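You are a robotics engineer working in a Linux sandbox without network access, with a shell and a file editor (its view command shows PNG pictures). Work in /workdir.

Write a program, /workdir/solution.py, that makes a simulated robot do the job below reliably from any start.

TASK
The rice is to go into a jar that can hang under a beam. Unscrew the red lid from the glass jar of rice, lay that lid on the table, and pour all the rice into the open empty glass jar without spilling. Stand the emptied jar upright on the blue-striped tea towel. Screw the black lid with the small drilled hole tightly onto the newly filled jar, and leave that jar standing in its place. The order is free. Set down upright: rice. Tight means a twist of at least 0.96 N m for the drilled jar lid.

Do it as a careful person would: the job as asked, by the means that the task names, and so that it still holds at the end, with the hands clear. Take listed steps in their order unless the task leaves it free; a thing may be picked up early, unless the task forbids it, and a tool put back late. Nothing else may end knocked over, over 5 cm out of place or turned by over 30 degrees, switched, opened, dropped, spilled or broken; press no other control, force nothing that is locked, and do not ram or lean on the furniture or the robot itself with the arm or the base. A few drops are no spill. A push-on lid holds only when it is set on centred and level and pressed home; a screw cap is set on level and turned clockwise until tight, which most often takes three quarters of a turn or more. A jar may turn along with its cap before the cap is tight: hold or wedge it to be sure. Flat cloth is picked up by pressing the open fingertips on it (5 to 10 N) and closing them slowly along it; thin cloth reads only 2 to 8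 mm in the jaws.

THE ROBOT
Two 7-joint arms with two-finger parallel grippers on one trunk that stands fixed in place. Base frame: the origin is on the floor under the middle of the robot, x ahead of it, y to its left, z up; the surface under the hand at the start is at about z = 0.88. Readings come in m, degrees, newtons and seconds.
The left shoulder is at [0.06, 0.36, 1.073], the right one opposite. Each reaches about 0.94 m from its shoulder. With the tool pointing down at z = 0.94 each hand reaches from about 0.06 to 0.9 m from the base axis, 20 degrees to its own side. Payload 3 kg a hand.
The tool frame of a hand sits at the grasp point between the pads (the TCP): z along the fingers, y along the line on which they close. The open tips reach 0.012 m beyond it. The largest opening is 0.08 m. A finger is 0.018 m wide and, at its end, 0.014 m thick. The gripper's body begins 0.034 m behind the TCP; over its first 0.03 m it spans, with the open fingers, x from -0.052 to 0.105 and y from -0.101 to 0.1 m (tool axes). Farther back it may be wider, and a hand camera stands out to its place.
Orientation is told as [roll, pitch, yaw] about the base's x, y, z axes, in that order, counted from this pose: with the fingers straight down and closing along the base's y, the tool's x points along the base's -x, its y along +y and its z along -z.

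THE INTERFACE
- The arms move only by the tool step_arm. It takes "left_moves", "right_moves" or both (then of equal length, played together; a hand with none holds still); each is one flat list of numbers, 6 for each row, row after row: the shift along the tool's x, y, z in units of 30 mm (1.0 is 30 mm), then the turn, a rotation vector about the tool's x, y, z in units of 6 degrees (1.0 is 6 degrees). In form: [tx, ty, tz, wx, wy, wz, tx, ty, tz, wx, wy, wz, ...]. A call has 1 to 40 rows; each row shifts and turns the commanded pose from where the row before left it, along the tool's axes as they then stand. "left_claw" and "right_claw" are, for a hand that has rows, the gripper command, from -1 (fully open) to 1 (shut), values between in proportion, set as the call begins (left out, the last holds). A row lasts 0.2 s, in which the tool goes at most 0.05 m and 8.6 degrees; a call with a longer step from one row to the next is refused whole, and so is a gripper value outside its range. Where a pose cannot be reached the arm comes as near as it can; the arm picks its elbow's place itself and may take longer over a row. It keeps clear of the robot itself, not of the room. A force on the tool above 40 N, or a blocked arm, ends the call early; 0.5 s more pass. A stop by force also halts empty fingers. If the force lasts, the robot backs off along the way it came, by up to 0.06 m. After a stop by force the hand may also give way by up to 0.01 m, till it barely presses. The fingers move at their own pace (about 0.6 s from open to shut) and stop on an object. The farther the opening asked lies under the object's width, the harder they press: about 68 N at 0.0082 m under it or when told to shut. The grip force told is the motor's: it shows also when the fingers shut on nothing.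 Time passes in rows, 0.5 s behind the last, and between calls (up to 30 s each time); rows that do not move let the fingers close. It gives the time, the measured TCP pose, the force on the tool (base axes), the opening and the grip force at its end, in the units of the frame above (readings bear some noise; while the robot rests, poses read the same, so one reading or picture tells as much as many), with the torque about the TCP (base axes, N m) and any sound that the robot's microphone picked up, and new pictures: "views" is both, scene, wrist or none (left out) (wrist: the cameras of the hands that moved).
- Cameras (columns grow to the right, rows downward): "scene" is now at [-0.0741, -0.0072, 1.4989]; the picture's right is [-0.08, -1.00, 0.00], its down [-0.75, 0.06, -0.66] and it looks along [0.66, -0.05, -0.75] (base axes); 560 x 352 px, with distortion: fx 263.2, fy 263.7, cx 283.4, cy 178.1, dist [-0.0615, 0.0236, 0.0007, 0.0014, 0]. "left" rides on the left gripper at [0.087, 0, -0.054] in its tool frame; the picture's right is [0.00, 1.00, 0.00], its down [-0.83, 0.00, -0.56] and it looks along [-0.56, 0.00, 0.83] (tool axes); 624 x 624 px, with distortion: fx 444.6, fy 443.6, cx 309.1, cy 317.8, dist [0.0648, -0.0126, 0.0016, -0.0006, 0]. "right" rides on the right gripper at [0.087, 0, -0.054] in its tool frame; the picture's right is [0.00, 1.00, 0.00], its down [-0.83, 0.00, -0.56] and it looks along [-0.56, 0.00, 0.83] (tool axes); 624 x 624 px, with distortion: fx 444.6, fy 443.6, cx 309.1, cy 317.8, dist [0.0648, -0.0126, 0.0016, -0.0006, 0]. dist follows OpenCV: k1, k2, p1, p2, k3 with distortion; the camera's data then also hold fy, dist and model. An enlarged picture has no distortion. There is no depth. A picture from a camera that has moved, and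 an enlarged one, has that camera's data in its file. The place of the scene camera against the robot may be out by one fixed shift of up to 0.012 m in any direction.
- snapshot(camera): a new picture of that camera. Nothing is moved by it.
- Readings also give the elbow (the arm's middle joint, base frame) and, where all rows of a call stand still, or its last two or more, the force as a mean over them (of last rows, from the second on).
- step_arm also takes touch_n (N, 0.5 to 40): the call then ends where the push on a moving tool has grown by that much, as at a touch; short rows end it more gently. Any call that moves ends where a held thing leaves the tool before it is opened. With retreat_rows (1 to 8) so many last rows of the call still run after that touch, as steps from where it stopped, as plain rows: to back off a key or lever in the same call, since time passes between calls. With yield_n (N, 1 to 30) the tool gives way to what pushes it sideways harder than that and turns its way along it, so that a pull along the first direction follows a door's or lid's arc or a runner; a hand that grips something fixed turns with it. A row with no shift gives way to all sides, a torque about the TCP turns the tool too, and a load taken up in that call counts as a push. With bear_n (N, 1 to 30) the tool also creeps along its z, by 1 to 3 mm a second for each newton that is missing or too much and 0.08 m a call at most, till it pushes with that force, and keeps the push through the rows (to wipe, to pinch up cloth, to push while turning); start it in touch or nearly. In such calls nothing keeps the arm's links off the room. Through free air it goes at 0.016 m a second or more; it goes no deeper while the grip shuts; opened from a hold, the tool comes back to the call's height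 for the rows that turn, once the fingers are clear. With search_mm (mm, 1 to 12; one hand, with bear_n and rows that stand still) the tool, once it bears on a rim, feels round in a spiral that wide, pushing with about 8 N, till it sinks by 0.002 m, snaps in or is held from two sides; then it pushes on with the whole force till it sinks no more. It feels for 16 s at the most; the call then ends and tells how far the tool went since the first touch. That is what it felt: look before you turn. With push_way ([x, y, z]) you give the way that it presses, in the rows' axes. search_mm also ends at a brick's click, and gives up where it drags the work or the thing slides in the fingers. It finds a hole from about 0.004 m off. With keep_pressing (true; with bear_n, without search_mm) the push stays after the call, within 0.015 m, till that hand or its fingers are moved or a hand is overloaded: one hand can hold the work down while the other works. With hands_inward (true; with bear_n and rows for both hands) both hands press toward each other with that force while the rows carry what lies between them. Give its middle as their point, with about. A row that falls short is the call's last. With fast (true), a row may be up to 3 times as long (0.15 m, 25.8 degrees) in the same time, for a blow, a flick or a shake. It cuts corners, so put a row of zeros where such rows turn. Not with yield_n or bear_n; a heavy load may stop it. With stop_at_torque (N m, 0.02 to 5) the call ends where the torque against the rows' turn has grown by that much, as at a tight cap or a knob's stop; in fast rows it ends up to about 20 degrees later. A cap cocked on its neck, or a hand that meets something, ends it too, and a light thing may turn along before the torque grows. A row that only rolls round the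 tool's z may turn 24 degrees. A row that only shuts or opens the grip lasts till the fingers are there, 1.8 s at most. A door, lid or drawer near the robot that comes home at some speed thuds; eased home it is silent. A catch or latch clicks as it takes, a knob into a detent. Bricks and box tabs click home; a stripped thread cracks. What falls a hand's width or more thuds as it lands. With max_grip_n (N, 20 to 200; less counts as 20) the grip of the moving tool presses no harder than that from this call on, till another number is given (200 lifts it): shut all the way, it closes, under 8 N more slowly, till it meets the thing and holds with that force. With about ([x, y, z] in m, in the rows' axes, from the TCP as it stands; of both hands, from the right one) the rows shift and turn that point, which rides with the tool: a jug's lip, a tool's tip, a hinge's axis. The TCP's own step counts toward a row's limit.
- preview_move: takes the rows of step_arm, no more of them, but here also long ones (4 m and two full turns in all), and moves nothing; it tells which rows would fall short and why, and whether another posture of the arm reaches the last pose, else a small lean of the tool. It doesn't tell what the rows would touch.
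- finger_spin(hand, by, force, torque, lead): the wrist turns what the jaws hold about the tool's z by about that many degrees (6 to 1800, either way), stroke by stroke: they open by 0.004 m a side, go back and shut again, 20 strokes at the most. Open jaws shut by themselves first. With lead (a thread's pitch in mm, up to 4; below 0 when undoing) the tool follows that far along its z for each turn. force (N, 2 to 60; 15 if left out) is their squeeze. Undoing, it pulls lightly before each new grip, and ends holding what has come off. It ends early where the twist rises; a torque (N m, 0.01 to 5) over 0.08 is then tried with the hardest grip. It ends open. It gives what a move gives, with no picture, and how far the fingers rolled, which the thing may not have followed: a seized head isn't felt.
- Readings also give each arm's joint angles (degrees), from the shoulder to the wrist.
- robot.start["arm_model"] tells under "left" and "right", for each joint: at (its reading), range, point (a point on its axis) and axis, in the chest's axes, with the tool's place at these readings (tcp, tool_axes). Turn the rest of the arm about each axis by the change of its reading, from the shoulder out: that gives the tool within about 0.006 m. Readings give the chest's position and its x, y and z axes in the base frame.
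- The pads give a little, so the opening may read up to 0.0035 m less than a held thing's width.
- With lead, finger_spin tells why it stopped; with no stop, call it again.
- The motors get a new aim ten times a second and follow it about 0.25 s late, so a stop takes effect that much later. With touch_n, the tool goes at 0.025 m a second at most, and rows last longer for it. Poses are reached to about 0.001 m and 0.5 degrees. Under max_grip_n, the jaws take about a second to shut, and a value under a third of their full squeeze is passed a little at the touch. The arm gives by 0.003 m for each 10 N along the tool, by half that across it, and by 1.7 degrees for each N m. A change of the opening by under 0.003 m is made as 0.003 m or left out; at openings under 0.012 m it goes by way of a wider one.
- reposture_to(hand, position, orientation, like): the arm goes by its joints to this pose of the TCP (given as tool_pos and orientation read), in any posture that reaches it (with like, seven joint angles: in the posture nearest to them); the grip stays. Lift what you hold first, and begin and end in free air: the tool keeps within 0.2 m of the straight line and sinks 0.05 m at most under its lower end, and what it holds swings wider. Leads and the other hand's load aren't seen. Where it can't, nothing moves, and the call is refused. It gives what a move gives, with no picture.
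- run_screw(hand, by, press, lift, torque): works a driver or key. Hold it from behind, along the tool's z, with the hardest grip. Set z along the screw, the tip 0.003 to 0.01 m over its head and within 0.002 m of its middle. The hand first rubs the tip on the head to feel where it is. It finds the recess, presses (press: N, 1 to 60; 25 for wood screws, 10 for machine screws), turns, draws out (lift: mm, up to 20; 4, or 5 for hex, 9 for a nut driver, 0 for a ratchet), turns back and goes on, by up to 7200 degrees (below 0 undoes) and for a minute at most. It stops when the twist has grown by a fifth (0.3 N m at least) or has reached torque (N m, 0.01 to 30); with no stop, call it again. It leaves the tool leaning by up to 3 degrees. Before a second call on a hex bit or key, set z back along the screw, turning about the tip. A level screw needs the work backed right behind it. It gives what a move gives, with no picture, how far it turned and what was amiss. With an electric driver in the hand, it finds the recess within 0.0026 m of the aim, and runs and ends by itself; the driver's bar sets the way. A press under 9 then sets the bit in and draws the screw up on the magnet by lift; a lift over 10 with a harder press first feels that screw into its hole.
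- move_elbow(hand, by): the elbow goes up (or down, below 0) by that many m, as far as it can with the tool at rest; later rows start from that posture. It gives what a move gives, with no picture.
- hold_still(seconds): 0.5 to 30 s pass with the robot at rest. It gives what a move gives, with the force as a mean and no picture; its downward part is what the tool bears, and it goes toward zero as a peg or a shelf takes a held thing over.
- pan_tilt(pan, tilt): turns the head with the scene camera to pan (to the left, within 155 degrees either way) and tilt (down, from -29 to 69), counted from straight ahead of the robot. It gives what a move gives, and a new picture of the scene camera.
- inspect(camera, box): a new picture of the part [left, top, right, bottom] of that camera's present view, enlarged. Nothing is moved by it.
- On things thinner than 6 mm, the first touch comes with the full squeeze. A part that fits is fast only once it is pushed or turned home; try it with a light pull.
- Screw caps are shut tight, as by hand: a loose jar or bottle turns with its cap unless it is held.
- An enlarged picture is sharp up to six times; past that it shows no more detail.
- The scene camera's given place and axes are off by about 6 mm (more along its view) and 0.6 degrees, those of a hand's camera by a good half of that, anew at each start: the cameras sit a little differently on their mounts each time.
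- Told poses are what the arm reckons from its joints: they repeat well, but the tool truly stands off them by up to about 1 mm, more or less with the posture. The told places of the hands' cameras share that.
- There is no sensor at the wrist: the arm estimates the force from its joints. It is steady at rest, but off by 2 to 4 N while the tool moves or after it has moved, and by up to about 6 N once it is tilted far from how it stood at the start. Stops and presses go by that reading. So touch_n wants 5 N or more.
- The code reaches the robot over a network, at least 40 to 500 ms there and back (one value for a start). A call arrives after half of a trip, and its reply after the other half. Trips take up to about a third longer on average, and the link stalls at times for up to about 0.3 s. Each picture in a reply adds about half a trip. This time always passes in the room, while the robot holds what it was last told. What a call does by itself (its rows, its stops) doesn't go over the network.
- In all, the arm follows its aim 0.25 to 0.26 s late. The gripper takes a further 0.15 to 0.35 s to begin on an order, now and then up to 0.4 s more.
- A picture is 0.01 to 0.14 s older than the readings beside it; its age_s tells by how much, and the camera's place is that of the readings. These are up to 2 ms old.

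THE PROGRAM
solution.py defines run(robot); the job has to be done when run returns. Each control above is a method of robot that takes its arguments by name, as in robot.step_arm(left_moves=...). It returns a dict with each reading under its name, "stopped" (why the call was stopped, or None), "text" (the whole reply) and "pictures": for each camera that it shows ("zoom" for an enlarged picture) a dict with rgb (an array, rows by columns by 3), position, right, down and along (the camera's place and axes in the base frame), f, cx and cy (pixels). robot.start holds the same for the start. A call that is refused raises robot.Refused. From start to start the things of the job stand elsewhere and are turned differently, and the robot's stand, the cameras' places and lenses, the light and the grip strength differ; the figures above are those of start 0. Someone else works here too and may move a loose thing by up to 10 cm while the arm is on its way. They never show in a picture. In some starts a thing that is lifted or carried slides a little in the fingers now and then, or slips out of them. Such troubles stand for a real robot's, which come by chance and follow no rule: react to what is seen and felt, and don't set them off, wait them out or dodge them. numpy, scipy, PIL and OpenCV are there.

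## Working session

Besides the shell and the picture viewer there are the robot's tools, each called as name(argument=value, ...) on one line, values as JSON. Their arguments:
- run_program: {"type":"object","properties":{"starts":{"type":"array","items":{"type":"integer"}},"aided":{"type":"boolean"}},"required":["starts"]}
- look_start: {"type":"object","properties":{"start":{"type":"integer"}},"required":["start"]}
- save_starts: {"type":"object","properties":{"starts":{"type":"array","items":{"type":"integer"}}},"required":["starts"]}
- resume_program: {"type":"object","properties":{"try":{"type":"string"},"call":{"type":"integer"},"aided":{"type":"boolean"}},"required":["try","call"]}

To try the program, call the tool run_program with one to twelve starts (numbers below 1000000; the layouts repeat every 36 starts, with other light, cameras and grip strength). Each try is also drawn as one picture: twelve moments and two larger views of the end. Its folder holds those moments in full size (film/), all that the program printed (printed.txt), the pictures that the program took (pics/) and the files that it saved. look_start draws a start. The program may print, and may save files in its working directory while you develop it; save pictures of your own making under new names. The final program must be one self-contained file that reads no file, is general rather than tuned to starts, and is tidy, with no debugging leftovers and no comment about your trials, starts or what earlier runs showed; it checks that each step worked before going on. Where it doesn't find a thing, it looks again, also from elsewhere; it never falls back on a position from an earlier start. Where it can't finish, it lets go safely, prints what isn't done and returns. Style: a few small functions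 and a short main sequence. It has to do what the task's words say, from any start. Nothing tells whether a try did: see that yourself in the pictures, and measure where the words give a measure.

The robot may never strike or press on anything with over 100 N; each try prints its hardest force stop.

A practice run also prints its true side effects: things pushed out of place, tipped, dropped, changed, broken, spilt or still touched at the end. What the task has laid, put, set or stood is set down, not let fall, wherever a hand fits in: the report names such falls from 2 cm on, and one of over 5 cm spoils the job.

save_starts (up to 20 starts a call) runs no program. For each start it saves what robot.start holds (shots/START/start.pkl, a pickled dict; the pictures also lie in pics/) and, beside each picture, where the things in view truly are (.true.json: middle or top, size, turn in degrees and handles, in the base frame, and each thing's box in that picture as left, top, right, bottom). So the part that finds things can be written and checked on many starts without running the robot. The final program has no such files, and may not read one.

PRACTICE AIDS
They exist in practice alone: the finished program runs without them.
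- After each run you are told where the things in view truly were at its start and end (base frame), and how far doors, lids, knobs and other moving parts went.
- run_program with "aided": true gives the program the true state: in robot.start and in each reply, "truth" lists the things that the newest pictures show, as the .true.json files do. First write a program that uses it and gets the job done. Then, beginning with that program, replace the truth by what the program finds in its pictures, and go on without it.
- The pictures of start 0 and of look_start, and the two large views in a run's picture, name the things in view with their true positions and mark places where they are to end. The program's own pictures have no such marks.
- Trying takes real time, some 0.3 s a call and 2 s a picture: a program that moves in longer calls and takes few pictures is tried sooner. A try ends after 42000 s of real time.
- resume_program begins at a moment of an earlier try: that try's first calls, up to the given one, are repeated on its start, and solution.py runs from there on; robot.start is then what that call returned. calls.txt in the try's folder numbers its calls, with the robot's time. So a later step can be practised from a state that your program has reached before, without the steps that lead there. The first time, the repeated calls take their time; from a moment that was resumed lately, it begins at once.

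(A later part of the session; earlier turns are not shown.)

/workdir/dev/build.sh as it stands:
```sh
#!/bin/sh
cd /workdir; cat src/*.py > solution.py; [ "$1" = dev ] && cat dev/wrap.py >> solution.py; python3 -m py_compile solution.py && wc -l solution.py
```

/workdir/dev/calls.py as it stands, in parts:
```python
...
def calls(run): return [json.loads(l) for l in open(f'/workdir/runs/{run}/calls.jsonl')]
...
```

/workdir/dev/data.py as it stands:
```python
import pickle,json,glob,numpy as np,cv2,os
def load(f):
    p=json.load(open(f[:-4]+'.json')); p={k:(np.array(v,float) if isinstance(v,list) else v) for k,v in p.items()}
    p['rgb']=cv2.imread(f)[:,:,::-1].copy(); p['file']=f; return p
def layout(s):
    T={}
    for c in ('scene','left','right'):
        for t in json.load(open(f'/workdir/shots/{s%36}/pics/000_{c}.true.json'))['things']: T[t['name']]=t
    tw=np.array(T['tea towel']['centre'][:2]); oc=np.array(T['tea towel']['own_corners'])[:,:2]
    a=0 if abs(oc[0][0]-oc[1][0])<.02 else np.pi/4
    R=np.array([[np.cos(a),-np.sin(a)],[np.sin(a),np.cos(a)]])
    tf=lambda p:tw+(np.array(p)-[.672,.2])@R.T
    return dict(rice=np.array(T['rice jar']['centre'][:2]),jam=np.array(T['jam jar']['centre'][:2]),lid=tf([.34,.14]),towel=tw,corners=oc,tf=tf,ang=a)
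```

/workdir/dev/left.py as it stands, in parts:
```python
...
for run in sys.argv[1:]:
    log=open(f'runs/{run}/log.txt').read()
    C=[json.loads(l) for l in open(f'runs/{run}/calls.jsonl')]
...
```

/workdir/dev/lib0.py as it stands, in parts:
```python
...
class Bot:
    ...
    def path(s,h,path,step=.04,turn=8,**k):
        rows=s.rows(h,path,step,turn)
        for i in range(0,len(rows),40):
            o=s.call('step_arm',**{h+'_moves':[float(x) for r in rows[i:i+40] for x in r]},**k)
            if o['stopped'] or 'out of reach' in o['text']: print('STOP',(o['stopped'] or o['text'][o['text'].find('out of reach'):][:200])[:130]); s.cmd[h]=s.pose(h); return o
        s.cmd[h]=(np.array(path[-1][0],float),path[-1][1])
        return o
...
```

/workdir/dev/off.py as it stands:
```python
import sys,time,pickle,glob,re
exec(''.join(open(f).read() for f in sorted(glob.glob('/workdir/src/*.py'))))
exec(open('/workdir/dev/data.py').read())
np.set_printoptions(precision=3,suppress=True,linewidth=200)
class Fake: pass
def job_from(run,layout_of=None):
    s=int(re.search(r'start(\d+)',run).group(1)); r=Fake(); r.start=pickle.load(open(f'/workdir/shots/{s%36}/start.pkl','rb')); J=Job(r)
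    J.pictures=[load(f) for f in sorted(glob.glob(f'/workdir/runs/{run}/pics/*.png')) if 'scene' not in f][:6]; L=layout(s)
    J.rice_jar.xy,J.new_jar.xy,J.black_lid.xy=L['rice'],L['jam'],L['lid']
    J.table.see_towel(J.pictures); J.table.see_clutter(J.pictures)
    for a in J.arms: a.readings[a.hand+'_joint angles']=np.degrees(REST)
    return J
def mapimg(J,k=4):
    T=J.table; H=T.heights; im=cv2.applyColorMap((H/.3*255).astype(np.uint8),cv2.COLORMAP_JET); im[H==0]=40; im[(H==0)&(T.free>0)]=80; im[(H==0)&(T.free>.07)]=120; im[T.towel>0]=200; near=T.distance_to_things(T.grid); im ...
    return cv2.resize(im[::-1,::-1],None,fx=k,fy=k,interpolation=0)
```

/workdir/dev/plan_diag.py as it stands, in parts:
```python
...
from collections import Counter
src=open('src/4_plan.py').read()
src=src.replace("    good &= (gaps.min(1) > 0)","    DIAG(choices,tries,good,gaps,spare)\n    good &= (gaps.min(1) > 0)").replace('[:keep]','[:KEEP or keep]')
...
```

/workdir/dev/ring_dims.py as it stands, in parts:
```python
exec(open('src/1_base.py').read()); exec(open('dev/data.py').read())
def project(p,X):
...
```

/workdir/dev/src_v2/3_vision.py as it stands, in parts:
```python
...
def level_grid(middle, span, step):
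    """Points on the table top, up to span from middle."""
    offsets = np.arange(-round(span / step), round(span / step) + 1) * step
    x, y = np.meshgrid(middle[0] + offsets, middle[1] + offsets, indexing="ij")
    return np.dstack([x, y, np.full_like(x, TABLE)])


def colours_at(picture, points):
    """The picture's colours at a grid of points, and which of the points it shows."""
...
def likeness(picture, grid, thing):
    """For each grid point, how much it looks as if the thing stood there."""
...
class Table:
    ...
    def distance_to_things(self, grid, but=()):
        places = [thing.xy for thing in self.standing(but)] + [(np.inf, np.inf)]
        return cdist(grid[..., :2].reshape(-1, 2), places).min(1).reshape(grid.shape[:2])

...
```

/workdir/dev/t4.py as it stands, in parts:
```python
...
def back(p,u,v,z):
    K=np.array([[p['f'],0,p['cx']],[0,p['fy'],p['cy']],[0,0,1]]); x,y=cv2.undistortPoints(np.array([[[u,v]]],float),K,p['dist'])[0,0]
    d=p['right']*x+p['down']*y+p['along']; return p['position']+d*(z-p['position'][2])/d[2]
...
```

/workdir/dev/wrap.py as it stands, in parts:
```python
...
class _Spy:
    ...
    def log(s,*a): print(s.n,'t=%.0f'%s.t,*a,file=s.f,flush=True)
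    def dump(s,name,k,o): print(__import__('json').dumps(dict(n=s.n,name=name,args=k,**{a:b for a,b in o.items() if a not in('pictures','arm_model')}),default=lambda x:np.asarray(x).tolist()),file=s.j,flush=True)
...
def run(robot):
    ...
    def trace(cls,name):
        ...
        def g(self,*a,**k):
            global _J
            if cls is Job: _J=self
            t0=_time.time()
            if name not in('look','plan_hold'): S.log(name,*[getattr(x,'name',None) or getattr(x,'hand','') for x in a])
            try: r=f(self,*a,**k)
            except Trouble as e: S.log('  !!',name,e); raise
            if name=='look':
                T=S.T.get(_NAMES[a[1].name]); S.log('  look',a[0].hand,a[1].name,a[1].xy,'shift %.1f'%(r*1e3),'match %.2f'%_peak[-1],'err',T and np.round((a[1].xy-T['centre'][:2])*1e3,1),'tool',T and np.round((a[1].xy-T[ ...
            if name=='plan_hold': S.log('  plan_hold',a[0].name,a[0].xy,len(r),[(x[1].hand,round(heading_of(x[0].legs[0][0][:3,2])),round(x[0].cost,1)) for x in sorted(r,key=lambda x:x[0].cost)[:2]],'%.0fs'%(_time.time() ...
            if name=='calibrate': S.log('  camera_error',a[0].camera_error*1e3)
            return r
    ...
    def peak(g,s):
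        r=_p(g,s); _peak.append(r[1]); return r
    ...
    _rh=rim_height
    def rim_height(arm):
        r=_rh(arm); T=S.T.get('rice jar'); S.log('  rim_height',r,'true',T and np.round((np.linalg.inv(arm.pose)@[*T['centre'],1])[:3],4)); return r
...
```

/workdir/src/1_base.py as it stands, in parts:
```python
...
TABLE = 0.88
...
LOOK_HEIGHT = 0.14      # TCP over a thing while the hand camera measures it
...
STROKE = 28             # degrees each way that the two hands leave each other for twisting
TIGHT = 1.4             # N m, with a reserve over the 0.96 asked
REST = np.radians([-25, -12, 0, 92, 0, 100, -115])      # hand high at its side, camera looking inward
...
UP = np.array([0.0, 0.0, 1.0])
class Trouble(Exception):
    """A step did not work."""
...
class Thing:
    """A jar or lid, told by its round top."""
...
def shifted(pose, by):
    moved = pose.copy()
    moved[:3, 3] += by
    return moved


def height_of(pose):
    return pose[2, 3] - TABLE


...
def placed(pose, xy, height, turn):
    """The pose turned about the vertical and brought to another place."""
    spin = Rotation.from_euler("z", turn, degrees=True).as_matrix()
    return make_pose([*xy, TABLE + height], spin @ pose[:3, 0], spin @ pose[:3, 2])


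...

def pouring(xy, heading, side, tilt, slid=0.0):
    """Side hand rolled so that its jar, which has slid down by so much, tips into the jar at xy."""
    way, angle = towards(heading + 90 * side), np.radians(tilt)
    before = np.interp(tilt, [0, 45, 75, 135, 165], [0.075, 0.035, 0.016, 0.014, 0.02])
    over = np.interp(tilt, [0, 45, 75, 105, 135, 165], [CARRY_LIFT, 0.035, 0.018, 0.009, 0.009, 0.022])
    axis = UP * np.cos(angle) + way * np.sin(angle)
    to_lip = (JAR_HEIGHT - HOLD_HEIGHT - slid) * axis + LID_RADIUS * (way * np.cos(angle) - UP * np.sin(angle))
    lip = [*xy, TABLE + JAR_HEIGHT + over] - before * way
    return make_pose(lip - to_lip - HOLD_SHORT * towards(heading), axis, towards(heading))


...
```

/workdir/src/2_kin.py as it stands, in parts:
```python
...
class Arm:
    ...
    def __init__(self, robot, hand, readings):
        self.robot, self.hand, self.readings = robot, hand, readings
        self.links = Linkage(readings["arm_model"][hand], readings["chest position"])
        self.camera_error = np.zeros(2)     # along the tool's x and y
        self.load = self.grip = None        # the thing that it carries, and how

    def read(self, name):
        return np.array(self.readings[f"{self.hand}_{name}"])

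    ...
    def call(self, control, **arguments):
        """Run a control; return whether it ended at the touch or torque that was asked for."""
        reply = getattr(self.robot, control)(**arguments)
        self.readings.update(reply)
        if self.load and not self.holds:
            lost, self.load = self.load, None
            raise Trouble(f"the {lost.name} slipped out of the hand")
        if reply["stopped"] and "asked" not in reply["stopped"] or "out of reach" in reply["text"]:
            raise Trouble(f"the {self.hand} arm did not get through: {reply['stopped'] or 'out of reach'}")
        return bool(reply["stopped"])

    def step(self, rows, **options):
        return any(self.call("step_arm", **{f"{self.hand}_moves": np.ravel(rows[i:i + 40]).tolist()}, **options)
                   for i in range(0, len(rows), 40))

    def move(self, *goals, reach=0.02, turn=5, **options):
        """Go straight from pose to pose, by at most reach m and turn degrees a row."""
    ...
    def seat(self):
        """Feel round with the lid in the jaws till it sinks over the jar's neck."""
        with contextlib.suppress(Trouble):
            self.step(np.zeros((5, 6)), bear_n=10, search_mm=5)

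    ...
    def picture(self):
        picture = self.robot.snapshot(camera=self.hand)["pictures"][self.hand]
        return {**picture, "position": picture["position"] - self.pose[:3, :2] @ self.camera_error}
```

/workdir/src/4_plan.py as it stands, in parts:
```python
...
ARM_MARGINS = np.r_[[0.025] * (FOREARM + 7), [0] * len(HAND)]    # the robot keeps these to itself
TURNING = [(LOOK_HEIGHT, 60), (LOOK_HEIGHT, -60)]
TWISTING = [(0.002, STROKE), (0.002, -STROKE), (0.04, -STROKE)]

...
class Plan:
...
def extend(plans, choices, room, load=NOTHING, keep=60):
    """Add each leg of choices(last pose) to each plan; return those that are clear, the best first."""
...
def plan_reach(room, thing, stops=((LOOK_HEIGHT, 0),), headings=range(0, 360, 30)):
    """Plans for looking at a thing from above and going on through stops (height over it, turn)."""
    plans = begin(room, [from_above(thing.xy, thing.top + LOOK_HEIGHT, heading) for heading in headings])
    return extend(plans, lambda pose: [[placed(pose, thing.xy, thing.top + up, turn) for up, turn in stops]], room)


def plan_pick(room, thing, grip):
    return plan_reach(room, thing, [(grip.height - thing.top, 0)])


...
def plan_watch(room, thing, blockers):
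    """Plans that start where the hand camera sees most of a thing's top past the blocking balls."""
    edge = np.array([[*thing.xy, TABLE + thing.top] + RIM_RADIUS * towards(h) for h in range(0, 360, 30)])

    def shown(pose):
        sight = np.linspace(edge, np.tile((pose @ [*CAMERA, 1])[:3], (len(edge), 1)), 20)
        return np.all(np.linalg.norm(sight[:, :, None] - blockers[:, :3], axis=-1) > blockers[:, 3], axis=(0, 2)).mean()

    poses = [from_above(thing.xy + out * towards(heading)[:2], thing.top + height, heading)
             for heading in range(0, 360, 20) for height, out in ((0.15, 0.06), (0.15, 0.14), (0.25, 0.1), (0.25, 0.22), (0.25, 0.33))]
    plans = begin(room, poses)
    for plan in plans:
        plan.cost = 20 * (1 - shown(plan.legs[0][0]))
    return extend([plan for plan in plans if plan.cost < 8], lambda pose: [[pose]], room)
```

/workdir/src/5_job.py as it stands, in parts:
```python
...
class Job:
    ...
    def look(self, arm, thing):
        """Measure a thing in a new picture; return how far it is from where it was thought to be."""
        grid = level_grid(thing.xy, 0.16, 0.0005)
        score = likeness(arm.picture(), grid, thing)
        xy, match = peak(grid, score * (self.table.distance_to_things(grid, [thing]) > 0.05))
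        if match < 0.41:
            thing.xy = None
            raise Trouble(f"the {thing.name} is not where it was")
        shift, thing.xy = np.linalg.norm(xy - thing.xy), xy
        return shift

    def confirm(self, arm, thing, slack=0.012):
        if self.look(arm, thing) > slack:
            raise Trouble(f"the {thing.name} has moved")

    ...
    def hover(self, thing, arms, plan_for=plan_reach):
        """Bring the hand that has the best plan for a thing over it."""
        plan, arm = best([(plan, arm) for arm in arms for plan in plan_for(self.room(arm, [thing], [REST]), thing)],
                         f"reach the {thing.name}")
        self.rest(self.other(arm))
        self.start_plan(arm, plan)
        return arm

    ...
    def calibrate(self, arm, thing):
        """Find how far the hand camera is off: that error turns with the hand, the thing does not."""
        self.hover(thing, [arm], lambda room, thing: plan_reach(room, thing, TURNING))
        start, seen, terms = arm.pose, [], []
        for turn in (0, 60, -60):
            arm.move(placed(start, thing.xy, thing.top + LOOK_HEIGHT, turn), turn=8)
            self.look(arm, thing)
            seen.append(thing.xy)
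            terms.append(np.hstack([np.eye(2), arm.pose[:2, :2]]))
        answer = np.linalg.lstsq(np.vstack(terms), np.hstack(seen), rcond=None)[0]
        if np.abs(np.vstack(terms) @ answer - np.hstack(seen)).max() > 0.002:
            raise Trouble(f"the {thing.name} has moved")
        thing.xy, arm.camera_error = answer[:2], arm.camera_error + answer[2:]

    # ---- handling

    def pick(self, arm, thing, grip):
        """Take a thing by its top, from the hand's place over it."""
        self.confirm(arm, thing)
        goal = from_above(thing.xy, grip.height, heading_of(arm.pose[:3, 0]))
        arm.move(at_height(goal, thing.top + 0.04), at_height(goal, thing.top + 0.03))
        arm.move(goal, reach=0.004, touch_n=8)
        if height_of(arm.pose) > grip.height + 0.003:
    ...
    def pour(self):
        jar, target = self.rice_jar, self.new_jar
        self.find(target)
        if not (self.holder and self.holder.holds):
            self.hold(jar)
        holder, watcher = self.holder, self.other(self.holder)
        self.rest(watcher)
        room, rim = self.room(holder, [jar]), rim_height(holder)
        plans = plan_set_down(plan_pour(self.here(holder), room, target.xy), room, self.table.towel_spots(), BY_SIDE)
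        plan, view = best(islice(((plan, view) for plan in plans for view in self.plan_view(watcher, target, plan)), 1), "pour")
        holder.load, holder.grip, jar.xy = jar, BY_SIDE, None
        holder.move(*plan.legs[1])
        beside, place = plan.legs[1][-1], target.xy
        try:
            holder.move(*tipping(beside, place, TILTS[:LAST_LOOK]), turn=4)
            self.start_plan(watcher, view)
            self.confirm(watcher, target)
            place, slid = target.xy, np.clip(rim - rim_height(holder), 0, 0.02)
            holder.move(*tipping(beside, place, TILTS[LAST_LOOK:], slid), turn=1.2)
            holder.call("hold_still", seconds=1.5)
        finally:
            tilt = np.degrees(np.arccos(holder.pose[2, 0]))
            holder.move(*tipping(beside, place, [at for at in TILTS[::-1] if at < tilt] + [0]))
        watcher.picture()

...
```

```bash
cd /workdir && cat > dev/t17.py <<'E'
exec(open('/workdir/dev/off.py').read())
import json
def rough(P,xy,top,step):
    g=level_grid(xy,.02,step)+top*UP; c,s=colours_at(P,g)
    if not s.all(): return None
    L=np.log(c[...,1]+12); return c[...,1].mean(), L.std()
res={'lid':[], 'tin':[],'closed':[]}
for run in sorted(glob.glob('runs/0[123][0-9]_start*')):
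    if not os.path.exists(run+'/calls.jsonl'): continue
    C=[json.loads(l) for l in open(run+'/calls.jsonl')]; snaps=[c for c in C if c['name']=='snapshot']; pics=[p for p in sorted(glob.glob(run+'/pics/*.png')) if '/000' not in p]
    if len(snaps)!=len(pics): continue
    for c,p in zip(snaps,pics):
        T={t['name']:t for t in c.get('truth',[])}; P=None
        for key,name,dz in (('lid','drilled jar lid',.0055),('tin','screw tin',.003)):
            if name in T:
                P=P or load(p); ctr=np.array(T[name]['centre']); r=ctr-P['position']; d=r@P['along']
                if d<.15 or (r@P['down'])/d>.2 or abs(r@P['right'])/d>.5: continue
                th=Thing('x','black',ctr[2]-TABLE+dz,ctr[:2]); g=level_grid(th.xy,.055,.0005)
                m,xy=max(((lambda a:(a[1],tuple(a[0])))(peak(g,likeness({**P,'position':P['position']+z*UP},g,th))) for z in(-.008,0,.008)))
                v=rough(P,np.array(xy),th.top,.0005)
                if v: res['closed' if ctr[2]>.95 else key].append((d,m,*v,p))
pickle.dump(res,open('dev/t17.pkl','wb'))
for k,v in res.items():
    for lo,hi in((.15,.3),(.3,1)):
        a=np.array([x[:4] for x in v if lo<x[0]<hi and (k!='tin')*.5<x[1]])
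        if len(a): print(k,lo,len(a),'match',np.percentile(a[:,1],[0,5,50,95,100]),'green',np.percentile(a[:,2],[0,50,95,100]),'std',np.percentile(a[:,3],[0,5,50,95,100]))
E
timeout 560 python3 dev/t17.py
```

```text
lid 0.15 82 match [0.532 0.582 0.655 0.717 0.75 ] green [20.44  30.326 40.985 45.327] std [0.1   0.105 0.125 0.15  0.159]
lid 0.3 10 match [0.524 0.532 0.552 0.599 0.614] green [28.258 40.163 47.935 49.069] std [0.069 0.069 0.082 0.135 0.154]
tin 0.15 9 match [0.287 0.292 0.332 0.395 0.409] green [ 49.343  59.212 100.788 117.642] std [0.176 0.18  0.234 0.292 0.308]
tin 0.3 18 match [0.229 0.235 0.34  0.392 0.415] green [ 57.35   77.675 104.725 116.798] std [0.15  0.192 0.272 0.389 0.397]
closed 0.15 20 match [0.661 0.692 0.718 0.766 0.788] green [19.048 24.373 38.078 38.141] std [0.067 0.076 0.102 0.132 0.14 ]
```

```bash
cd /workdir && python3 - <<'E'
def sub(f,a,b):
    s=open(f).read(); assert s.count(a)==1,(f,a,s.count(a)); open(f,'w').write(s.replace(a,b))
def cut(f,a,b,new):
    s=open(f).read(); i=s.index(a); j=s.index(b,i); open(f,'w').write(s[:i]+new+s[j:])
B,K,V,P,J=['src/'+x for x in('1_base.py','2_kin.py','3_vision.py','4_plan.py','5_job.py')]
sub(B,"def pouring(",'''def looking_round(pose):
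    """Poses that show the thing under a hand from other sides and from farther back."""
    return [*(placed(pose, pose[:2, 3], height_of(pose), turn) for turn in (60, -60, 0)), shifted(pose, 0.12 * pose[:3, 0])]


def pouring(''')
sub(B,"TIGHT = 1.4 ","SURE = 0.44             # the likeness from which a thing counts as seen\nTIGHT = 1.4 ")
sub(K,"        self.camera_error = np.zeros(2)     # along the tool's x and y\n","        self.camera_error = np.zeros(3)     # along the tool's axes\n        self.camera_doubt = 0.008           # how far it may still be off along z\n")
sub(K,"""        picture = self.robot.snapshot(camera=self.hand)["pictures"][self.hand]
        return {**picture, "position": picture["position"] - self.pose[:3, :2] @ self.camera_error}
""","""        picture = self.robot.snapshot(camera=self.hand)["pictures"][self.hand]
        return {**picture, "position": picture["position"] - self.pose[:3, :3] @ self.camera_error}
""")
sub(K,"""        if self.load and not self.holds:""","""        stop = reply["stopped"] or ("out of reach" if "out of reach" in reply["text"] else "")
        if self.load and (not self.holds or "left the tool" in stop):""")
cut(K,"""        if reply["stopped"] and "asked" """,'''    def step(''',"""        if stop and "asked" not in stop:
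            raise Trouble(f"the {self.hand} arm did not get through: {stop}")
        return bool(stop)

""")
sub(V,"def rim_height(",'''def locate(picture, grid, thing, raised=0.0, allowed=True):
    """The best likeness on the grid and its place, with the camera taken to be raised by so much."""
    xy, match = peak(grid, allowed * likeness({**picture, "position": picture["position"] + raised * UP}, grid, thing))
    return match, tuple(xy)


def camera_error(pictures, poses, thing):
    """The camera's offset (tool axes) at which pictures from several poses agree on a thing's place."""
    grid, fits = level_grid(thing.xy, 0.07, 0.0005), []
    terms = np.vstack([np.hstack([np.eye(2), pose[:2, :2]]) for pose in poses])
    for raised in np.arange(-0.02, 0.021, 0.002):
        matches, places = zip(*(locate(picture, grid, thing, raised) for picture in pictures))
        answer = np.linalg.lstsq(terms, np.hstack(places), rcond=None)[0]
        miss = np.linalg.norm(terms @ answer - np.hstack(places))
        if miss < 0.004 and min(matches) > SURE:
            fits.append((miss - 0.01 * np.mean(matches), *answer[2:], raised))
    if not fits:
        raise Trouble(f"the pictures of the {thing.name} do not agree")
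    return np.array(min(fits)[1:])


def rim_height(''')
sub(P,"TURNING = [(LOOK_HEIGHT, 60), (LOOK_HEIGHT, -60)]\n","")
sub(P,"def plan_pick(",'''def plan_looking_round(room, thing):
    return extend(plan_reach(room, thing), lambda pose: [looking_round(pose)], room)


def plan_pick(''')
sub(P,"        plan.cost = 20 * (1 - shown(plan.legs[0][0]))\n","        plan.cost = 20 * (1 - shown(plan.legs[0][0])) + 4 * np.linalg.norm(plan.legs[0][0][:3, 3] - edge.mean(0))\n")
sub(P,"plan.cost < 8]","plan.cost < 9]")
cut(J,"        grid = level_grid(thing.xy, 0.16","    def confirm",'''        picture, grid = arm.picture(), level_grid(thing.xy, 0.16, 0.0005)
        apart = self.table.distance_to_things(grid, [thing]) > 0.05
        match, xy = max(locate(picture, grid, thing, raised, apart) for raised in {-arm.camera_doubt, 0, arm.camera_doubt})
        if match < SURE:
            thing.xy = None
            raise Trouble(f"the {thing.name} is not where it was")
        shift, thing.xy = np.linalg.norm(xy - thing.xy), np.array(xy)
        return shift

''')
cut(J,'''        self.hover(thing, [arm], lambda room, thing: plan_reach(room, thing, TURNING))''',"    # ---- handling",'''        self.confirm(self.hover(thing, [arm], plan_looking_round), thing, 0.02)
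        poses, pictures = looking_round(arm.pose), []
        for pose in poses:
            arm.move(pose, turn=8)
            pictures.append(arm.picture())
        arm.camera_error, arm.camera_doubt = arm.camera_error + camera_error(pictures, poses, thing), 0

''')
sub(J,"""            self.confirm(watcher, target)
            place, slid = target.xy, np.clip(rim - rim_height(holder), 0, 0.02)
""","""            self.confirm(watcher, target, 0.009)
            slid = np.clip(rim - rim_height(holder), 0, 0.02)
""")
s=open('dev/wrap.py').read()
s=s.replace("'match %.2f'%_peak[-1]","'match %.2f'%max(_peak[-(3 if a[0].camera_doubt else 1):])")
s=s.replace("""            except Trouble as e: S.log('  !!',name,e); raise""","""            except Trouble as e: S.log('  !!',name,e,'%.2f'%_peak[-1] if name=='look' else ''); raise""")
open('dev/wrap.py','w').write(s)
E
cat > dev/sum.py <<'E'
"""short digest of runs: python3 dev/sum.py 031"""
import sys,glob,re,json,numpy as np
for run in sorted(r for a in sys.argv[1:] for r in glob.glob(f'/workdir/runs/{a}*')):
    L=open(run+'/log.txt').read().split('\n'); print('==',run.split('/')[-1],L[-2].split()[:2])
    cal=[i for i,l in enumerate(L) if 'camera_error' in l]; looks=[(l,float(re.search(r'match (\S+)',l)[1])) for l in L[cal[-1] if cal else 0:] if '  look ' in l]
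    print('  cam',[re.search(r'\[.*\]',L[i])[0] for i in cal],'min match',min([m for _,m in looks],default=0),'errs',' '.join('%.0f'%np.hypot(*map(float,m[1].split())) for l,_ in looks for m in [re.search(r'err \[(.*?)\]',l)] if m))
    for l in L:
        if '!!' in l or 'REFUSED' in l or 'FREE' in l or 'Traceback' in l or ' shift ' in l and 'look' not in l or 'search_mm' in l or 'torque grew' in l: print('  ',re.sub(r"\{'bear_n.*?\} ",'',l)[:170].replace('; the commanded pose is now the measured one',''))
    C=[json.loads(l) for l in open(run+'/calls.jsonl')]
    S={x for c in C for x in c.get('text','').split('\n') if re.search('sound|thud|crack|click',x)}
    if S: print('   sounds',S)
E
dev/build.sh dev
```

```text
1131 solution.py
```

run_program(starts=[54,49,39,65,51,71], aided=true)

```text
start 54: the program ran to its end; ended at 798 s after 392 calls; force stops 0; side effects: none; picture: runs/031_start54/film.png
truly, at the start (base frame, m): rice jar middle [0.682, -0.052, 0.942], turned -68.0 degrees; jam jar middle [0.754, -0.274, 0.942], turned -151.0 degrees; tea towel middle [0.758, 0.333, 0.881], its own corners [[0.537, 0.295, 0.882], [0.707, 0.122, 0.881], [0.969, 0.371, 0.882], [0.799, 0.544, 0.882]], 100% lying open; jar lid middle [0.682, -0.052, 1.001], turned -68.0 degrees
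truly, at the end (base frame, m): rice jar middle [0.671, 0.286, 0.943], turned -37.0 degrees; jam jar middle [0.755, -0.273, 0.942], turned -154.0 degrees; tea towel middle [0.758, 0.333, 0.881], its own corners [[0.537, 0.295, 0.882], [0.707, 0.122, 0.881], [0.969, 0.371, 0.882], [0.799, 0.544, 0.882]], 100% lying open
While finding the things: the pictures of the black lid do not agree.
While finding the things: the pictures of the black lid do not agree.
Done.

start 49: the program ran to its end; ended at 631 s after 291 calls; force stops 0; side effects: none; picture: runs/031_start49/film.png
truly, at the start (base frame, m): rice jar middle [0.74, -0.359, 0.942], turned 121.0 degrees; jam jar middle [0.664, -0.059, 0.942], turned -170.0 degrees; tea towel middle [0.688, 0.333, 0.881], its own corners [[0.466, 0.295, 0.882], [0.637, 0.122, 0.881], [0.898, 0.371, 0.882], [0.728, 0.544, 0.882]], 100% lying open
truly, at the end (base frame, m): rice jar middle [0.595, 0.286, 0.943], turned 176.0 degrees; jam jar middle [0.664, -0.059, 0.942], turned -170.0 degrees; tea towel middle [0.687, 0.333, 0.881], its own corners [[0.466, 0.295, 0.882], [0.637, 0.122, 0.881], [0.898, 0.371, 0.882], [0.728, 0.544, 0.882]], 100% lying open
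truly, parts that move: drill driver chuck turns from 0 (shut) to 360 (open) degrees: 0 at the start, 0 to 0 on the way, 0 at the end; drill driver battery release turns from 0 (shut) to 10 (open) degrees: -0 at the start, -0 to -0 on the way, -0 at the end
While finding the things: the pictures of the black lid do not agree.
Done.

start 39: the program ran to its end; ended at 539 s after 267 calls; force stops 0; side effects: none; picture: runs/031_start39/film.png
truly, at the start (base frame, m): rice jar middle [0.701, -0.281, 0.942], turned 102.0 degrees; jam jar middle [0.662, -0.106, 0.942], turned 85.0 degrees; tea towel middle [0.617, 0.404, 0.881], its own corners [[0.396, 0.366, 0.882], [0.566, 0.192, 0.881], [0.827, 0.441, 0.882], [0.657, 0.615, 0.882]], 100% lying open; jar lid middle [0.701, -0.281, 1.001], turned 102.0 degrees
truly, at the end (base frame, m): rice jar middle [0.528, 0.364, 0.943], turned -138.0 degrees; jam jar middle [0.662, -0.108, 0.942], turned 83.0 degrees; tea towel middle [0.617, 0.404, 0.881], its own corners [[0.396, 0.366, 0.882], [0.566, 0.192, 0.881], [0.827, 0.441, 0.882], [0.657, 0.615, 0.882]], 100% lying open
truly, parts that move: drill driver chuck turns from 0 (shut) to 360 (open) degrees: 0 at the start, 0 to 0 on the way, 0 at the end; gear slider slides from 0 (shut) to 10 (open) mm: 0 at the start, 0 to 0 on the way, 0 at the end; drill driver direction switch slides from -4 (shut) to 4 (open) mm: 4 at the start, 4 to 4 on the way, 4 at the end; drill driver trigger slides from 0 (shut) to 9 (open) mm: -0 at the start, -0 to -0 on the way, -0 at the end; drill driver battery release turns from 0 (shut) to 10 (open) degrees: -0 at the start, -0 to -0 on the way, -0 at the end
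While laying the red lid on the table: there is no clear way to set the red lid down.
Done.

start 65: the program ran to its end; ended at 562 s after 309 calls; force stops 0; side effects: none; picture: runs/031_start65/film.png
truly, at the start (base frame, m): rice jar middle [0.461, -0.192, 0.942], turned -172.0 degrees; jam jar middle [0.375, 0.03, 0.942], turned 78.0 degrees; tea towel middle [0.722, 0.199, 0.881], its own corners [[0.538, 0.329, 0.882], [0.536, 0.086, 0.881], [0.897, 0.077, 0.882], [0.9, 0.32, 0.882]], 100% lying open; jar lid middle [0.461, -0.192, 1.001], turned -172.0 degrees; timber block middle [0.59, -0.21, 0.902], turned -86.0 degrees; drill driver chuck middle [0.663, -0.505, 1.098], turned to 0.0 degrees (shut 0.0, open 360.0)
truly, at the end (base frame, m): rice jar middle [0.625, 0.189, 0.943], turned -137.0 degrees; jam jar middle [0.375, 0.03, 0.942], turned 78.0 degrees; tea towel middle [0.722, 0.199, 0.881], its own corners [[0.538, 0.329, 0.882], [0.536, 0.086, 0.881], [0.897, 0.077, 0.882], [0.9, 0.32, 0.882]], 100% lying open; gear slider middle [0.614, -0.591, 1.133], slid to 0.0 (shut 0.0, open 0.01); drill driver chuck middle [0.663, -0.505, 1.098], turned to 0.0 degrees (shut 0.0, open 360.0); drill driver direction switch middle [0.617, -0.576, 1.062], slid to 0.004 (shut -0.004, open 0.004); drill driver middle [0.61, -0.586, 1.017], turned 55.0 degrees; drill driver trigger middle [0.63, -0.563, 1.043], slid to -0.0 (shut 0.0, open 0.009)
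truly, parts that move: drill driver chuck turns from 0 (shut) to 360 (open) degrees: 0 at the start, 0 to 0 on the way, 0 at the end; gear slider slides from 0 (shut) to 10 (open) mm: 0 at the start, 0 to 0 on the way, 0 at the end; drill driver direction switch slides from -4 (shut) to 4 (open) mm: 4 at the start, 4 to 4 on the way, 4 at the end; drill driver trigger slides from 0 (shut) to 9 (open) mm: -0 at the start, -0 to -0 on the way, -0 at the end; drill driver battery release turns from 0 (shut) to 10 (open) degrees: -0 at the start, -0 to -0 on the way, -0 at the end
While pouring the rice: there is no clear way to pour.
While setting the black lid on: the black lid is not where it was.
While setting the black lid on: the black lid is not where it was.
While setting the black lid on: the black lid is not where it was.
While setting the black lid on: the black lid is not where it was.
Not done: setting the black lid on; tightening the black lid; leaving the filled jar in its place

start 51: the program ran to its end; ended at 519 s after 249 calls; force stops 0; side effects: none; picture: runs/031_start51/film.png
truly, at the start (base frame, m): rice jar middle [0.279, -0.243, 0.942], turned -14.0 degrees; jam jar middle [0.346, 0.009, 0.942], turned 88.0 degrees; tea towel middle [0.672, 0.249, 0.881], its own corners [[0.488, 0.379, 0.882], [0.486, 0.136, 0.881], [0.847, 0.127, 0.882], [0.85, 0.37, 0.882]], 100% lying open; drill driver chuck middle [0.613, -0.455, 1.098], turned to 0.0 degrees (shut 0.0, open 360.0); gear slider middle [0.564, -0.541, 1.133], slid to 0.0 (shut 0.0, open 0.01); jar lid middle [0.279, -0.243, 1.001], turned -14.0 degrees; drill driver direction switch middle [0.567, -0.526, 1.062], slid to 0.004 (shut -0.004, open 0.004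); drill driver trigger middle [0.58, -0.513, 1.043], slid to -0.0 (shut 0.0, open 0.009); drill driver middle [0.56, -0.536, 1.017], turned 55.0 degrees
truly, at the end (base frame, m): rice jar middle [0.591, 0.247, 0.943], turned -12.0 degrees; jam jar middle [0.35, 0.006, 0.942], turned 97.0 degrees; tea towel middle [0.672, 0.249, 0.881], its own corners [[0.488, 0.379, 0.882], [0.486, 0.136, 0.881], [0.847, 0.127, 0.882], [0.85, 0.37, 0.882]], 100% lying open; gear slider middle [0.564, -0.541, 1.133], slid to 0.0 (shut 0.0, open 0.01); drill driver direction switch middle [0.567, -0.526, 1.062], slid to 0.004 (shut -0.004, open 0.004); drill driver chuck middle [0.613, -0.455, 1.098], turned to 0.0 degrees (shut 0.0, open 360.0); drill driver middle [0.56, -0.536, 1.017], turned 55.0 degrees; drill driver trigger middle [0.58, -0.513, 1.043], slid to -0.0 (shut 0.0, open 0.009); battery pack middle [0.574, -0.523, 0.906], turned 53.0 degrees
truly, parts that move: drill driver chuck turns from 0 (shut) to 360 (open) degrees: 0 at the start, 0 to 0 on the way, 0 at the end; gear slider slides from 0 (shut) to 10 (open) mm: 0 at the start, 0 to 0 on the way, 0 at the end; drill driver direction switch slides from -4 (shut) to 4 (open) mm: 4 at the start, 4 to 4 on the way, 4 at the end; drill driver trigger slides from 0 (shut) to 9 (open) mm: -0 at the start, -0 to -0 on the way, -0 at the end; drill driver battery release turns from 0 (shut) to 10 (open) degrees: -0 at the start, -0 to -0 on the way, -0 at the end
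Done.

start 71: the program ran to its end; ended at 463 s after 236 calls; force stops 0; side effects: none; picture: runs/031_start71/film.png
truly, at the start (base frame, m): rice jar middle [0.232, 0.044, 0.942], turned -164.0 degrees; jam jar middle [0.44, 0.068, 0.942], turned 80.0 degrees; tea towel middle [0.672, 0.2, 0.881], its own corners [[0.488, 0.329, 0.882], [0.486, 0.086, 0.881], [0.847, 0.077, 0.882], [0.85, 0.32, 0.882]], 100% lying open; jar lid middle [0.232, 0.044, 1.001], turned -164.0 degrees
truly, at the end (base frame, m): rice jar middle [0.641, 0.202, 0.943], turned 166.0 degrees; jam jar middle [0.439, 0.067, 0.942], turned 77.0 degrees; tea towel middle [0.672, 0.2, 0.881], its own corners [[0.488, 0.329, 0.882], [0.486, 0.086, 0.881], [0.847, 0.077, 0.882], [0.85, 0.32, 0.882]], 100% lying open; gear slider middle [0.564, -0.59, 1.133], slid to 0.0 (shut 0.0, open 0.01); drill driver chuck middle [0.613, -0.505, 1.098], turned to 0.0 degrees (shut 0.0, open 360.0); drill driver middle [0.56, -0.586, 1.017], turned 55.0 degrees; battery pack middle [0.574, -0.573, 0.906], turned 53.0 degrees; drill driver battery release middle [0.602, -0.524, 0.91], turned to -0.0 degrees (shut 0.0, open 10.0)
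truly, parts that move: drill driver chuck turns from 0 (shut) to 360 (open) degrees: 0 at the start, 0 to 0 on the way, 0 at the end; drill driver battery release turns from 0 (shut) to 10 (open) degrees: -0 at the start, -0 to -0 on the way, -0 at the end; drill driver trigger slides from 0 (shut) to 9 (open) mm: -0 at the start, -0 to -0 on the way, -0 at the end; gear slider slides from 0 (shut) to 10 (open) mm: 0 at the start, 0 to 0 on the way, 0 at the end
Done.
```

```bash
cd /workdir && python3 dev/sum.py 031
```

```text
== 031_start39 ['265', 't=534']
  cam ['[-0.4394 -2.893   4.    ]', '[-1.2519 -1.0357  6.    ]'] min match 0.63 errs 1 1 1 1 0 1 1 1 0 1 0 1 1 2 2 2 2 1
   118 t=209   !! carry there is no clear way to set the red lid down 
   118 t=209   !! lay_lid there is no clear way to set the red lid down 
   134 t=245 shift red lid  
   251 t=508    right [0.6596, -0.1069, 1.0079] F [0.0, 0.6, -1.6] Tz -0.07 0.17 w 0.068 g 67.9 ight hand): the torque grew by the amount asked; the commanded pose is now th
== 031_start49 ['288', 't=626']
  cam ['[-2.0023  0.2127 -0.    ]', '[-1.823   0.0277 -0.    ]', '[-1.1989 -2.0178 -2.    ]'] min match 0.52 errs 2 3 2 1 2 1 2 0 2 2 2 3 5 3 2 2
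   67 t=118   !! calibrate the pictures of the black lid do not agree 
   67 t=118   !! look_round the pictures of the black lid do not agree 
   136 t=246 shift rice jar  
   274 t=600    left [0.6639, -0.0603, 1.0079] F [1.5, 0.6, -1.1] Tz 0.12 0.33 w 0.0682 g 68.1 eft hand): the torque grew by the amount asked; the commanded pose is now the 
== 031_start51 ['247', 't=514']
  cam ['[-0.2992  3.3177 -2.    ]', '[  7.367    2.2652 -10.    ]'] min match 0.54 errs 1 1 1 1 1 1 1 2 1 1 1 2 1 3 3 1
   82 t=132 shift rice jar  
   198 t=414    right [0.3494, 0.0037, 1.0115] F [4.3, 1.0, 8.0] Tz 0.05 0.2 w 0.067 g 58.1  lid -77.0 [0.349, 0.004, 1.005] jar 100.0
   233 t=488    right [0.3511, 0.0098, 1.0072] F [0.5, 0.2, 1.4] Tz -0.31 0.57 w 0.0665 g 61.9 ight hand): the torque grew by the amount asked; the commanded pose is now the
== 031_start54 ['388', 't=791']
  cam ['[-2.5769  3.1332  6.    ]', '[-2.5774  3.276   6.    ]', '[-2.5774  3.276   6.    ]', '[ 4.8002 -1.2504 -8.    ]'] min match 0.57 errs 1 1 0 1 1 1 2 1 1 2 1 2 3 1 1 1 1 1
   75 t=126   !! calibrate the pictures of the black lid do not agree 
   75 t=126   !! look_round the pictures of the black lid do not agree 
   142 t=243   !! calibrate the pictures of the black lid do not agree 
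   142 t=243   !! look_round the pictures of the black lid do not agree 
   214 t=373 shift second jar  
   354 t=723    left [0.4437, 0.1194, 1.0077] F [-1.2, -0.1, -0.9] Tz -0.5 0.44 w 0.068 g 68.0 eft hand): the torque grew by the amount asked; the commanded pose is now the 
   372 t=756 shift second jar  
== 031_start65 ['306', 't=555']
  cam ['[-0.0212 -5.6485 -2.    ]', '[-3.0518 -3.7147  4.    ]'] min match 0.57 errs 1 2 1 2 2 2 2 2 1 1 1 1 0 0 0
   128 t=223   !! pour there is no clear way to pour 
   134 t=235 shift rice jar  
   207 t=412   !! look the black lid is not where it was 0.33
   207 t=412   !! pick the black lid is not where it was 
   207 t=412   !! set_lid_on the black lid is not where it was 
   240 t=459   !! look the black lid is not where it was 0.22
   240 t=459   !! pick the black lid is not where it was 
   240 t=459   !! set_lid_on the black lid is not where it was 
   273 t=508   !! look the black lid is not where it was 0.25
   273 t=508   !! pick the black lid is not where it was 
   273 t=508   !! set_lid_on the black lid is not where it was 
   306 t=555   !! look the black lid is not where it was 0.22
   306 t=555   !! pick the black lid is not where it was 
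   306 t=555   !! set_lid_on the black lid is not where it was 
== 031_start71 ['232', 't=455']
  cam ['[ 4.2483  1.6981 -2.    ]', '[ 3.1089 -1.5545  2.    ]'] min match 0.58 errs 3 1 1 1 2 1 1 1 1 2 3 2 1 1
   216 t=427    right [0.4405, 0.0682, 1.008] F [1.3, 3.0, 0.9] Tz -0.12 0.06 w 0.0664 g 62.6 ight hand): the torque grew by the amount asked; the commanded pose is now the 
```

```bash
cd /workdir && grep -v "moved.* in " runs/031_start65/log.txt | sed -n '12,75p' | cut -c1-170; ls runs/031_start65/pics/*.png | tail -22 | xargs -n1 basename | tr '\n' ' '
```

```text
70 t=116   look right rice jar [ 0.4632 -0.1893] shift 8.1 match 0.72 err [2.2 2.8] tool [-1.3 -3.3]
78 t=127   camera_error [-3.0518 -3.7147  4.    ]
78 t=127 check second jar
82 t=136   look right second jar [0.3755 0.0295] shift 7.0 match 0.66 err [ 0.5 -0.5] tool [ 0.7 -0.2]
82 t=136 unscrew
82 t=136 hold rice jar
82 t=136   plan_hold rice jar [ 0.4632 -0.1893] 3 [('right', 75, np.float64(55.6)), ('right', 75, np.float64(56.2))] 3s
88 t=146   look right rice jar [ 0.4602 -0.1938] shift 5.4 match 0.63 err [-0.8 -1.8] tool [ 0.  -0.3]
93 t=156   look left rice jar [ 0.4617 -0.1908] shift 3.4 match 0.77 err [0.7 1.3] tool [1.4 0.4]
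96 t=160   look left rice jar [ 0.4622 -0.1908] shift 0.5 match 0.79 err [1.2 1.3] tool [1.5 0.9]
108 t=184    left {'touch_n': 8} [0.462, -0.1904, 1.0105] F [-1.7, 3.0, 0.4] Tz -0.17 0.57 w 0.0667 g 68.4 ft hand): the force on the tool changed by as much as was asked
114 t=196    left {'touch_n': 8} [0.462, -0.1908, 1.0202] F [0.2, 0.8, -1.1] Tz -0.06 0.44 w 0.0679 g 68.4 
115 t=198 lay_lid
115 t=198 carry left 
116 t=203 set_down left
117 t=207    left {'touch_n': 6} [0.6415, -0.0001, 0.8927] F [-0.2, 0.5, 2.2] Tz 0.12 0.53 w 0.0667 g 67.2 eft hand): the force on the tool changed by as much as was aske
118 t=208    left {'touch_n': 6} [0.6414, -0.0001, 0.8927] F [-0.5, 0.4, 1.7] Tz 0.13 0.61 w 0.0667 g 67.3 ft hand): the force on the tool changed by as much as was asked
122 t=214   look left red lid [0.6429 0.0004] shift 1.6 match 0.70 err [0.9 1.4] tool [0.4 1.6]
122 t=214 pour
128 t=223   rim_height 0.06300000000000003 true [ 0.0009 -0.      0.0028]
128 t=223   !! pour there is no clear way to pour 
128 t=223 withdraw
134 t=235 pour
134 t=235 hold rice jar
134 t=235   plan_hold rice jar [ 0.4622 -0.1908] 0 [] 4s
134 t=235   plan_hold rice jar [ 0.42 -0.1 ] 0 [] 3s
134 t=235   plan_hold rice jar [ 0.41 -0.16] 2 [('left', 0, np.float64(64.5)), ('left', -30, np.float64(69.5))] 9s
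134 t=235   plan_hold rice jar [ 0.48 -0.11] 12 [('left', -120, np.float64(51.7)), ('left', -120, np.float64(51.8))] 10s
134 t=235   plan_hold rice jar [ 0.36 -0.11] 2 [('left', 0, np.float64(62.7)), ('left', 0, np.float64(62.7))] 7s
134 t=235   plan_hold rice jar [ 0.49 -0.05] 12 [('left', -120, np.float64(44.8)), ('left', -120, np.float64(44.8))] 6s
134 t=235   plan_hold rice jar [ 0.35 -0.17] 2 [('left', -30, np.float64(63.6)), ('left', -30, np.float64(63.9))] 6s
134 t=235   plan_hold rice jar [ 0.45 -0.21] 0 [] 5s
134 t=235   plan_hold rice jar [ 0.3 -0.1] 2 [('left', -30, np.float64(62.6)), ('left', -30, np.float64(62.7))] 8s
134 t=235 shift rice jar  
139 t=273 pick left rice jar 
140 t=273   look left rice jar [ 0.4622 -0.1913] shift 0.5 match 0.64 err [0.2 1.8] tool [0.7 1.6]
142 t=278    left {'touch_n': 8} [0.4622, -0.1906, 0.9972] F [0.1, 0.5, 1.6] Tz 0.15 0.05 w 0.08 g 0.1 
143 t=280 carry left 
144 t=284 set_down left
145 t=288    left {'touch_n': 6} [0.4907, -0.0509, 0.9973] F [-0.9, 0.1, 0.0] Tz 0.0 0.09 w 0.0645 g 68.2 eft hand): the force on the tool changed by as much as was asked
146 t=289    left {'touch_n': 6} [0.4906, -0.0509, 0.9973] F [-0.2, -0.6, -0.6] Tz 0.02 0.09 w 0.0645 g 67.3 ft hand): the force on the tool changed by as much as was ask
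148 t=294 check rice jar
152 t=298   look left rice jar [ 0.4921 -0.0499] shift 1.8 match 0.69 err [1.1 1.1] tool [1.5 0.4]
152 t=298   plan_hold rice jar [ 0.4921 -0.0499] 12 [('left', -120, np.float64(44.7)), ('left', -120, np.float64(44.7))] 5s
158 t=310   look left rice jar [ 0.4926 -0.0514] shift 1.6 match 0.65 err [ 1.6 -0.4] tool [-0.  -1.6]
163 t=317   look right rice jar [ 0.4911 -0.0524] shift 1.8 match 0.62 err [ 0.1 -1.4] tool [ 1.2 -0.8]
166 t=322   look right rice jar [ 0.4926 -0.0529] shift 1.6 match 0.64 err [ 0.6 -0.9] tool [ 0.5 -1. ]
169 t=327   rim_height 0.06400000000000003 true [0.0013 0.0004 0.0022]
177 t=344   look right second jar [0.376 0.031] shift 1.6 match 0.57 err [1. 1.] tool [-1.2 -0.8]
178 t=344   rim_height 0.04900000000000001 true [-0.0093  0.0021  0.0011]
184 t=375 stand_on_towel
188 t=382 carry left 
189 t=386 set_down left
190 t=388    left {'touch_n': 6} [0.6303, 0.1897, 0.9537] F [2.2, -3.8, -2.8] Tz -0.1 0.12 w 0.071 g 64.1 eft hand): the force on the tool changed by as much as was asked
191 t=390    left {'touch_n': 6} [0.6299, 0.1894, 0.9527] F [0.8, -3.3, -2.8] Tz 0.03 0.13 w 0.0704 g 60.8 ft hand): the force on the tool changed by as much as was asked
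193 t=394 check rice jar
199 t=402   look left rice jar [0.6254 0.1894] shift 6.0 match 0.74 err [0.4 0.4] tool [0.5 0.1]
201 t=402 set_lid_on
206 t=412 pick right black lid 
207 t=412   !! look the black lid is not where it was 0.33
207 t=412   !! pick the black lid is not where it was 
207 t=412   !! set_lid_on the black lid is not where it was 
207 t=412 withdraw
210 t=419 set_lid_on
237_left.png 238_left.png 239_right.png 245_right.png 254_left.png 259_left.png 264_right.png 269_right.png 274_right.png 280_right.png 289_left.png 294_left.png 299_right.png 304_right.png 309_right.png 315_right.png 323_left.png 329_left.png 334_right.png 339_right.png 343_right.png 350_right.png 
```

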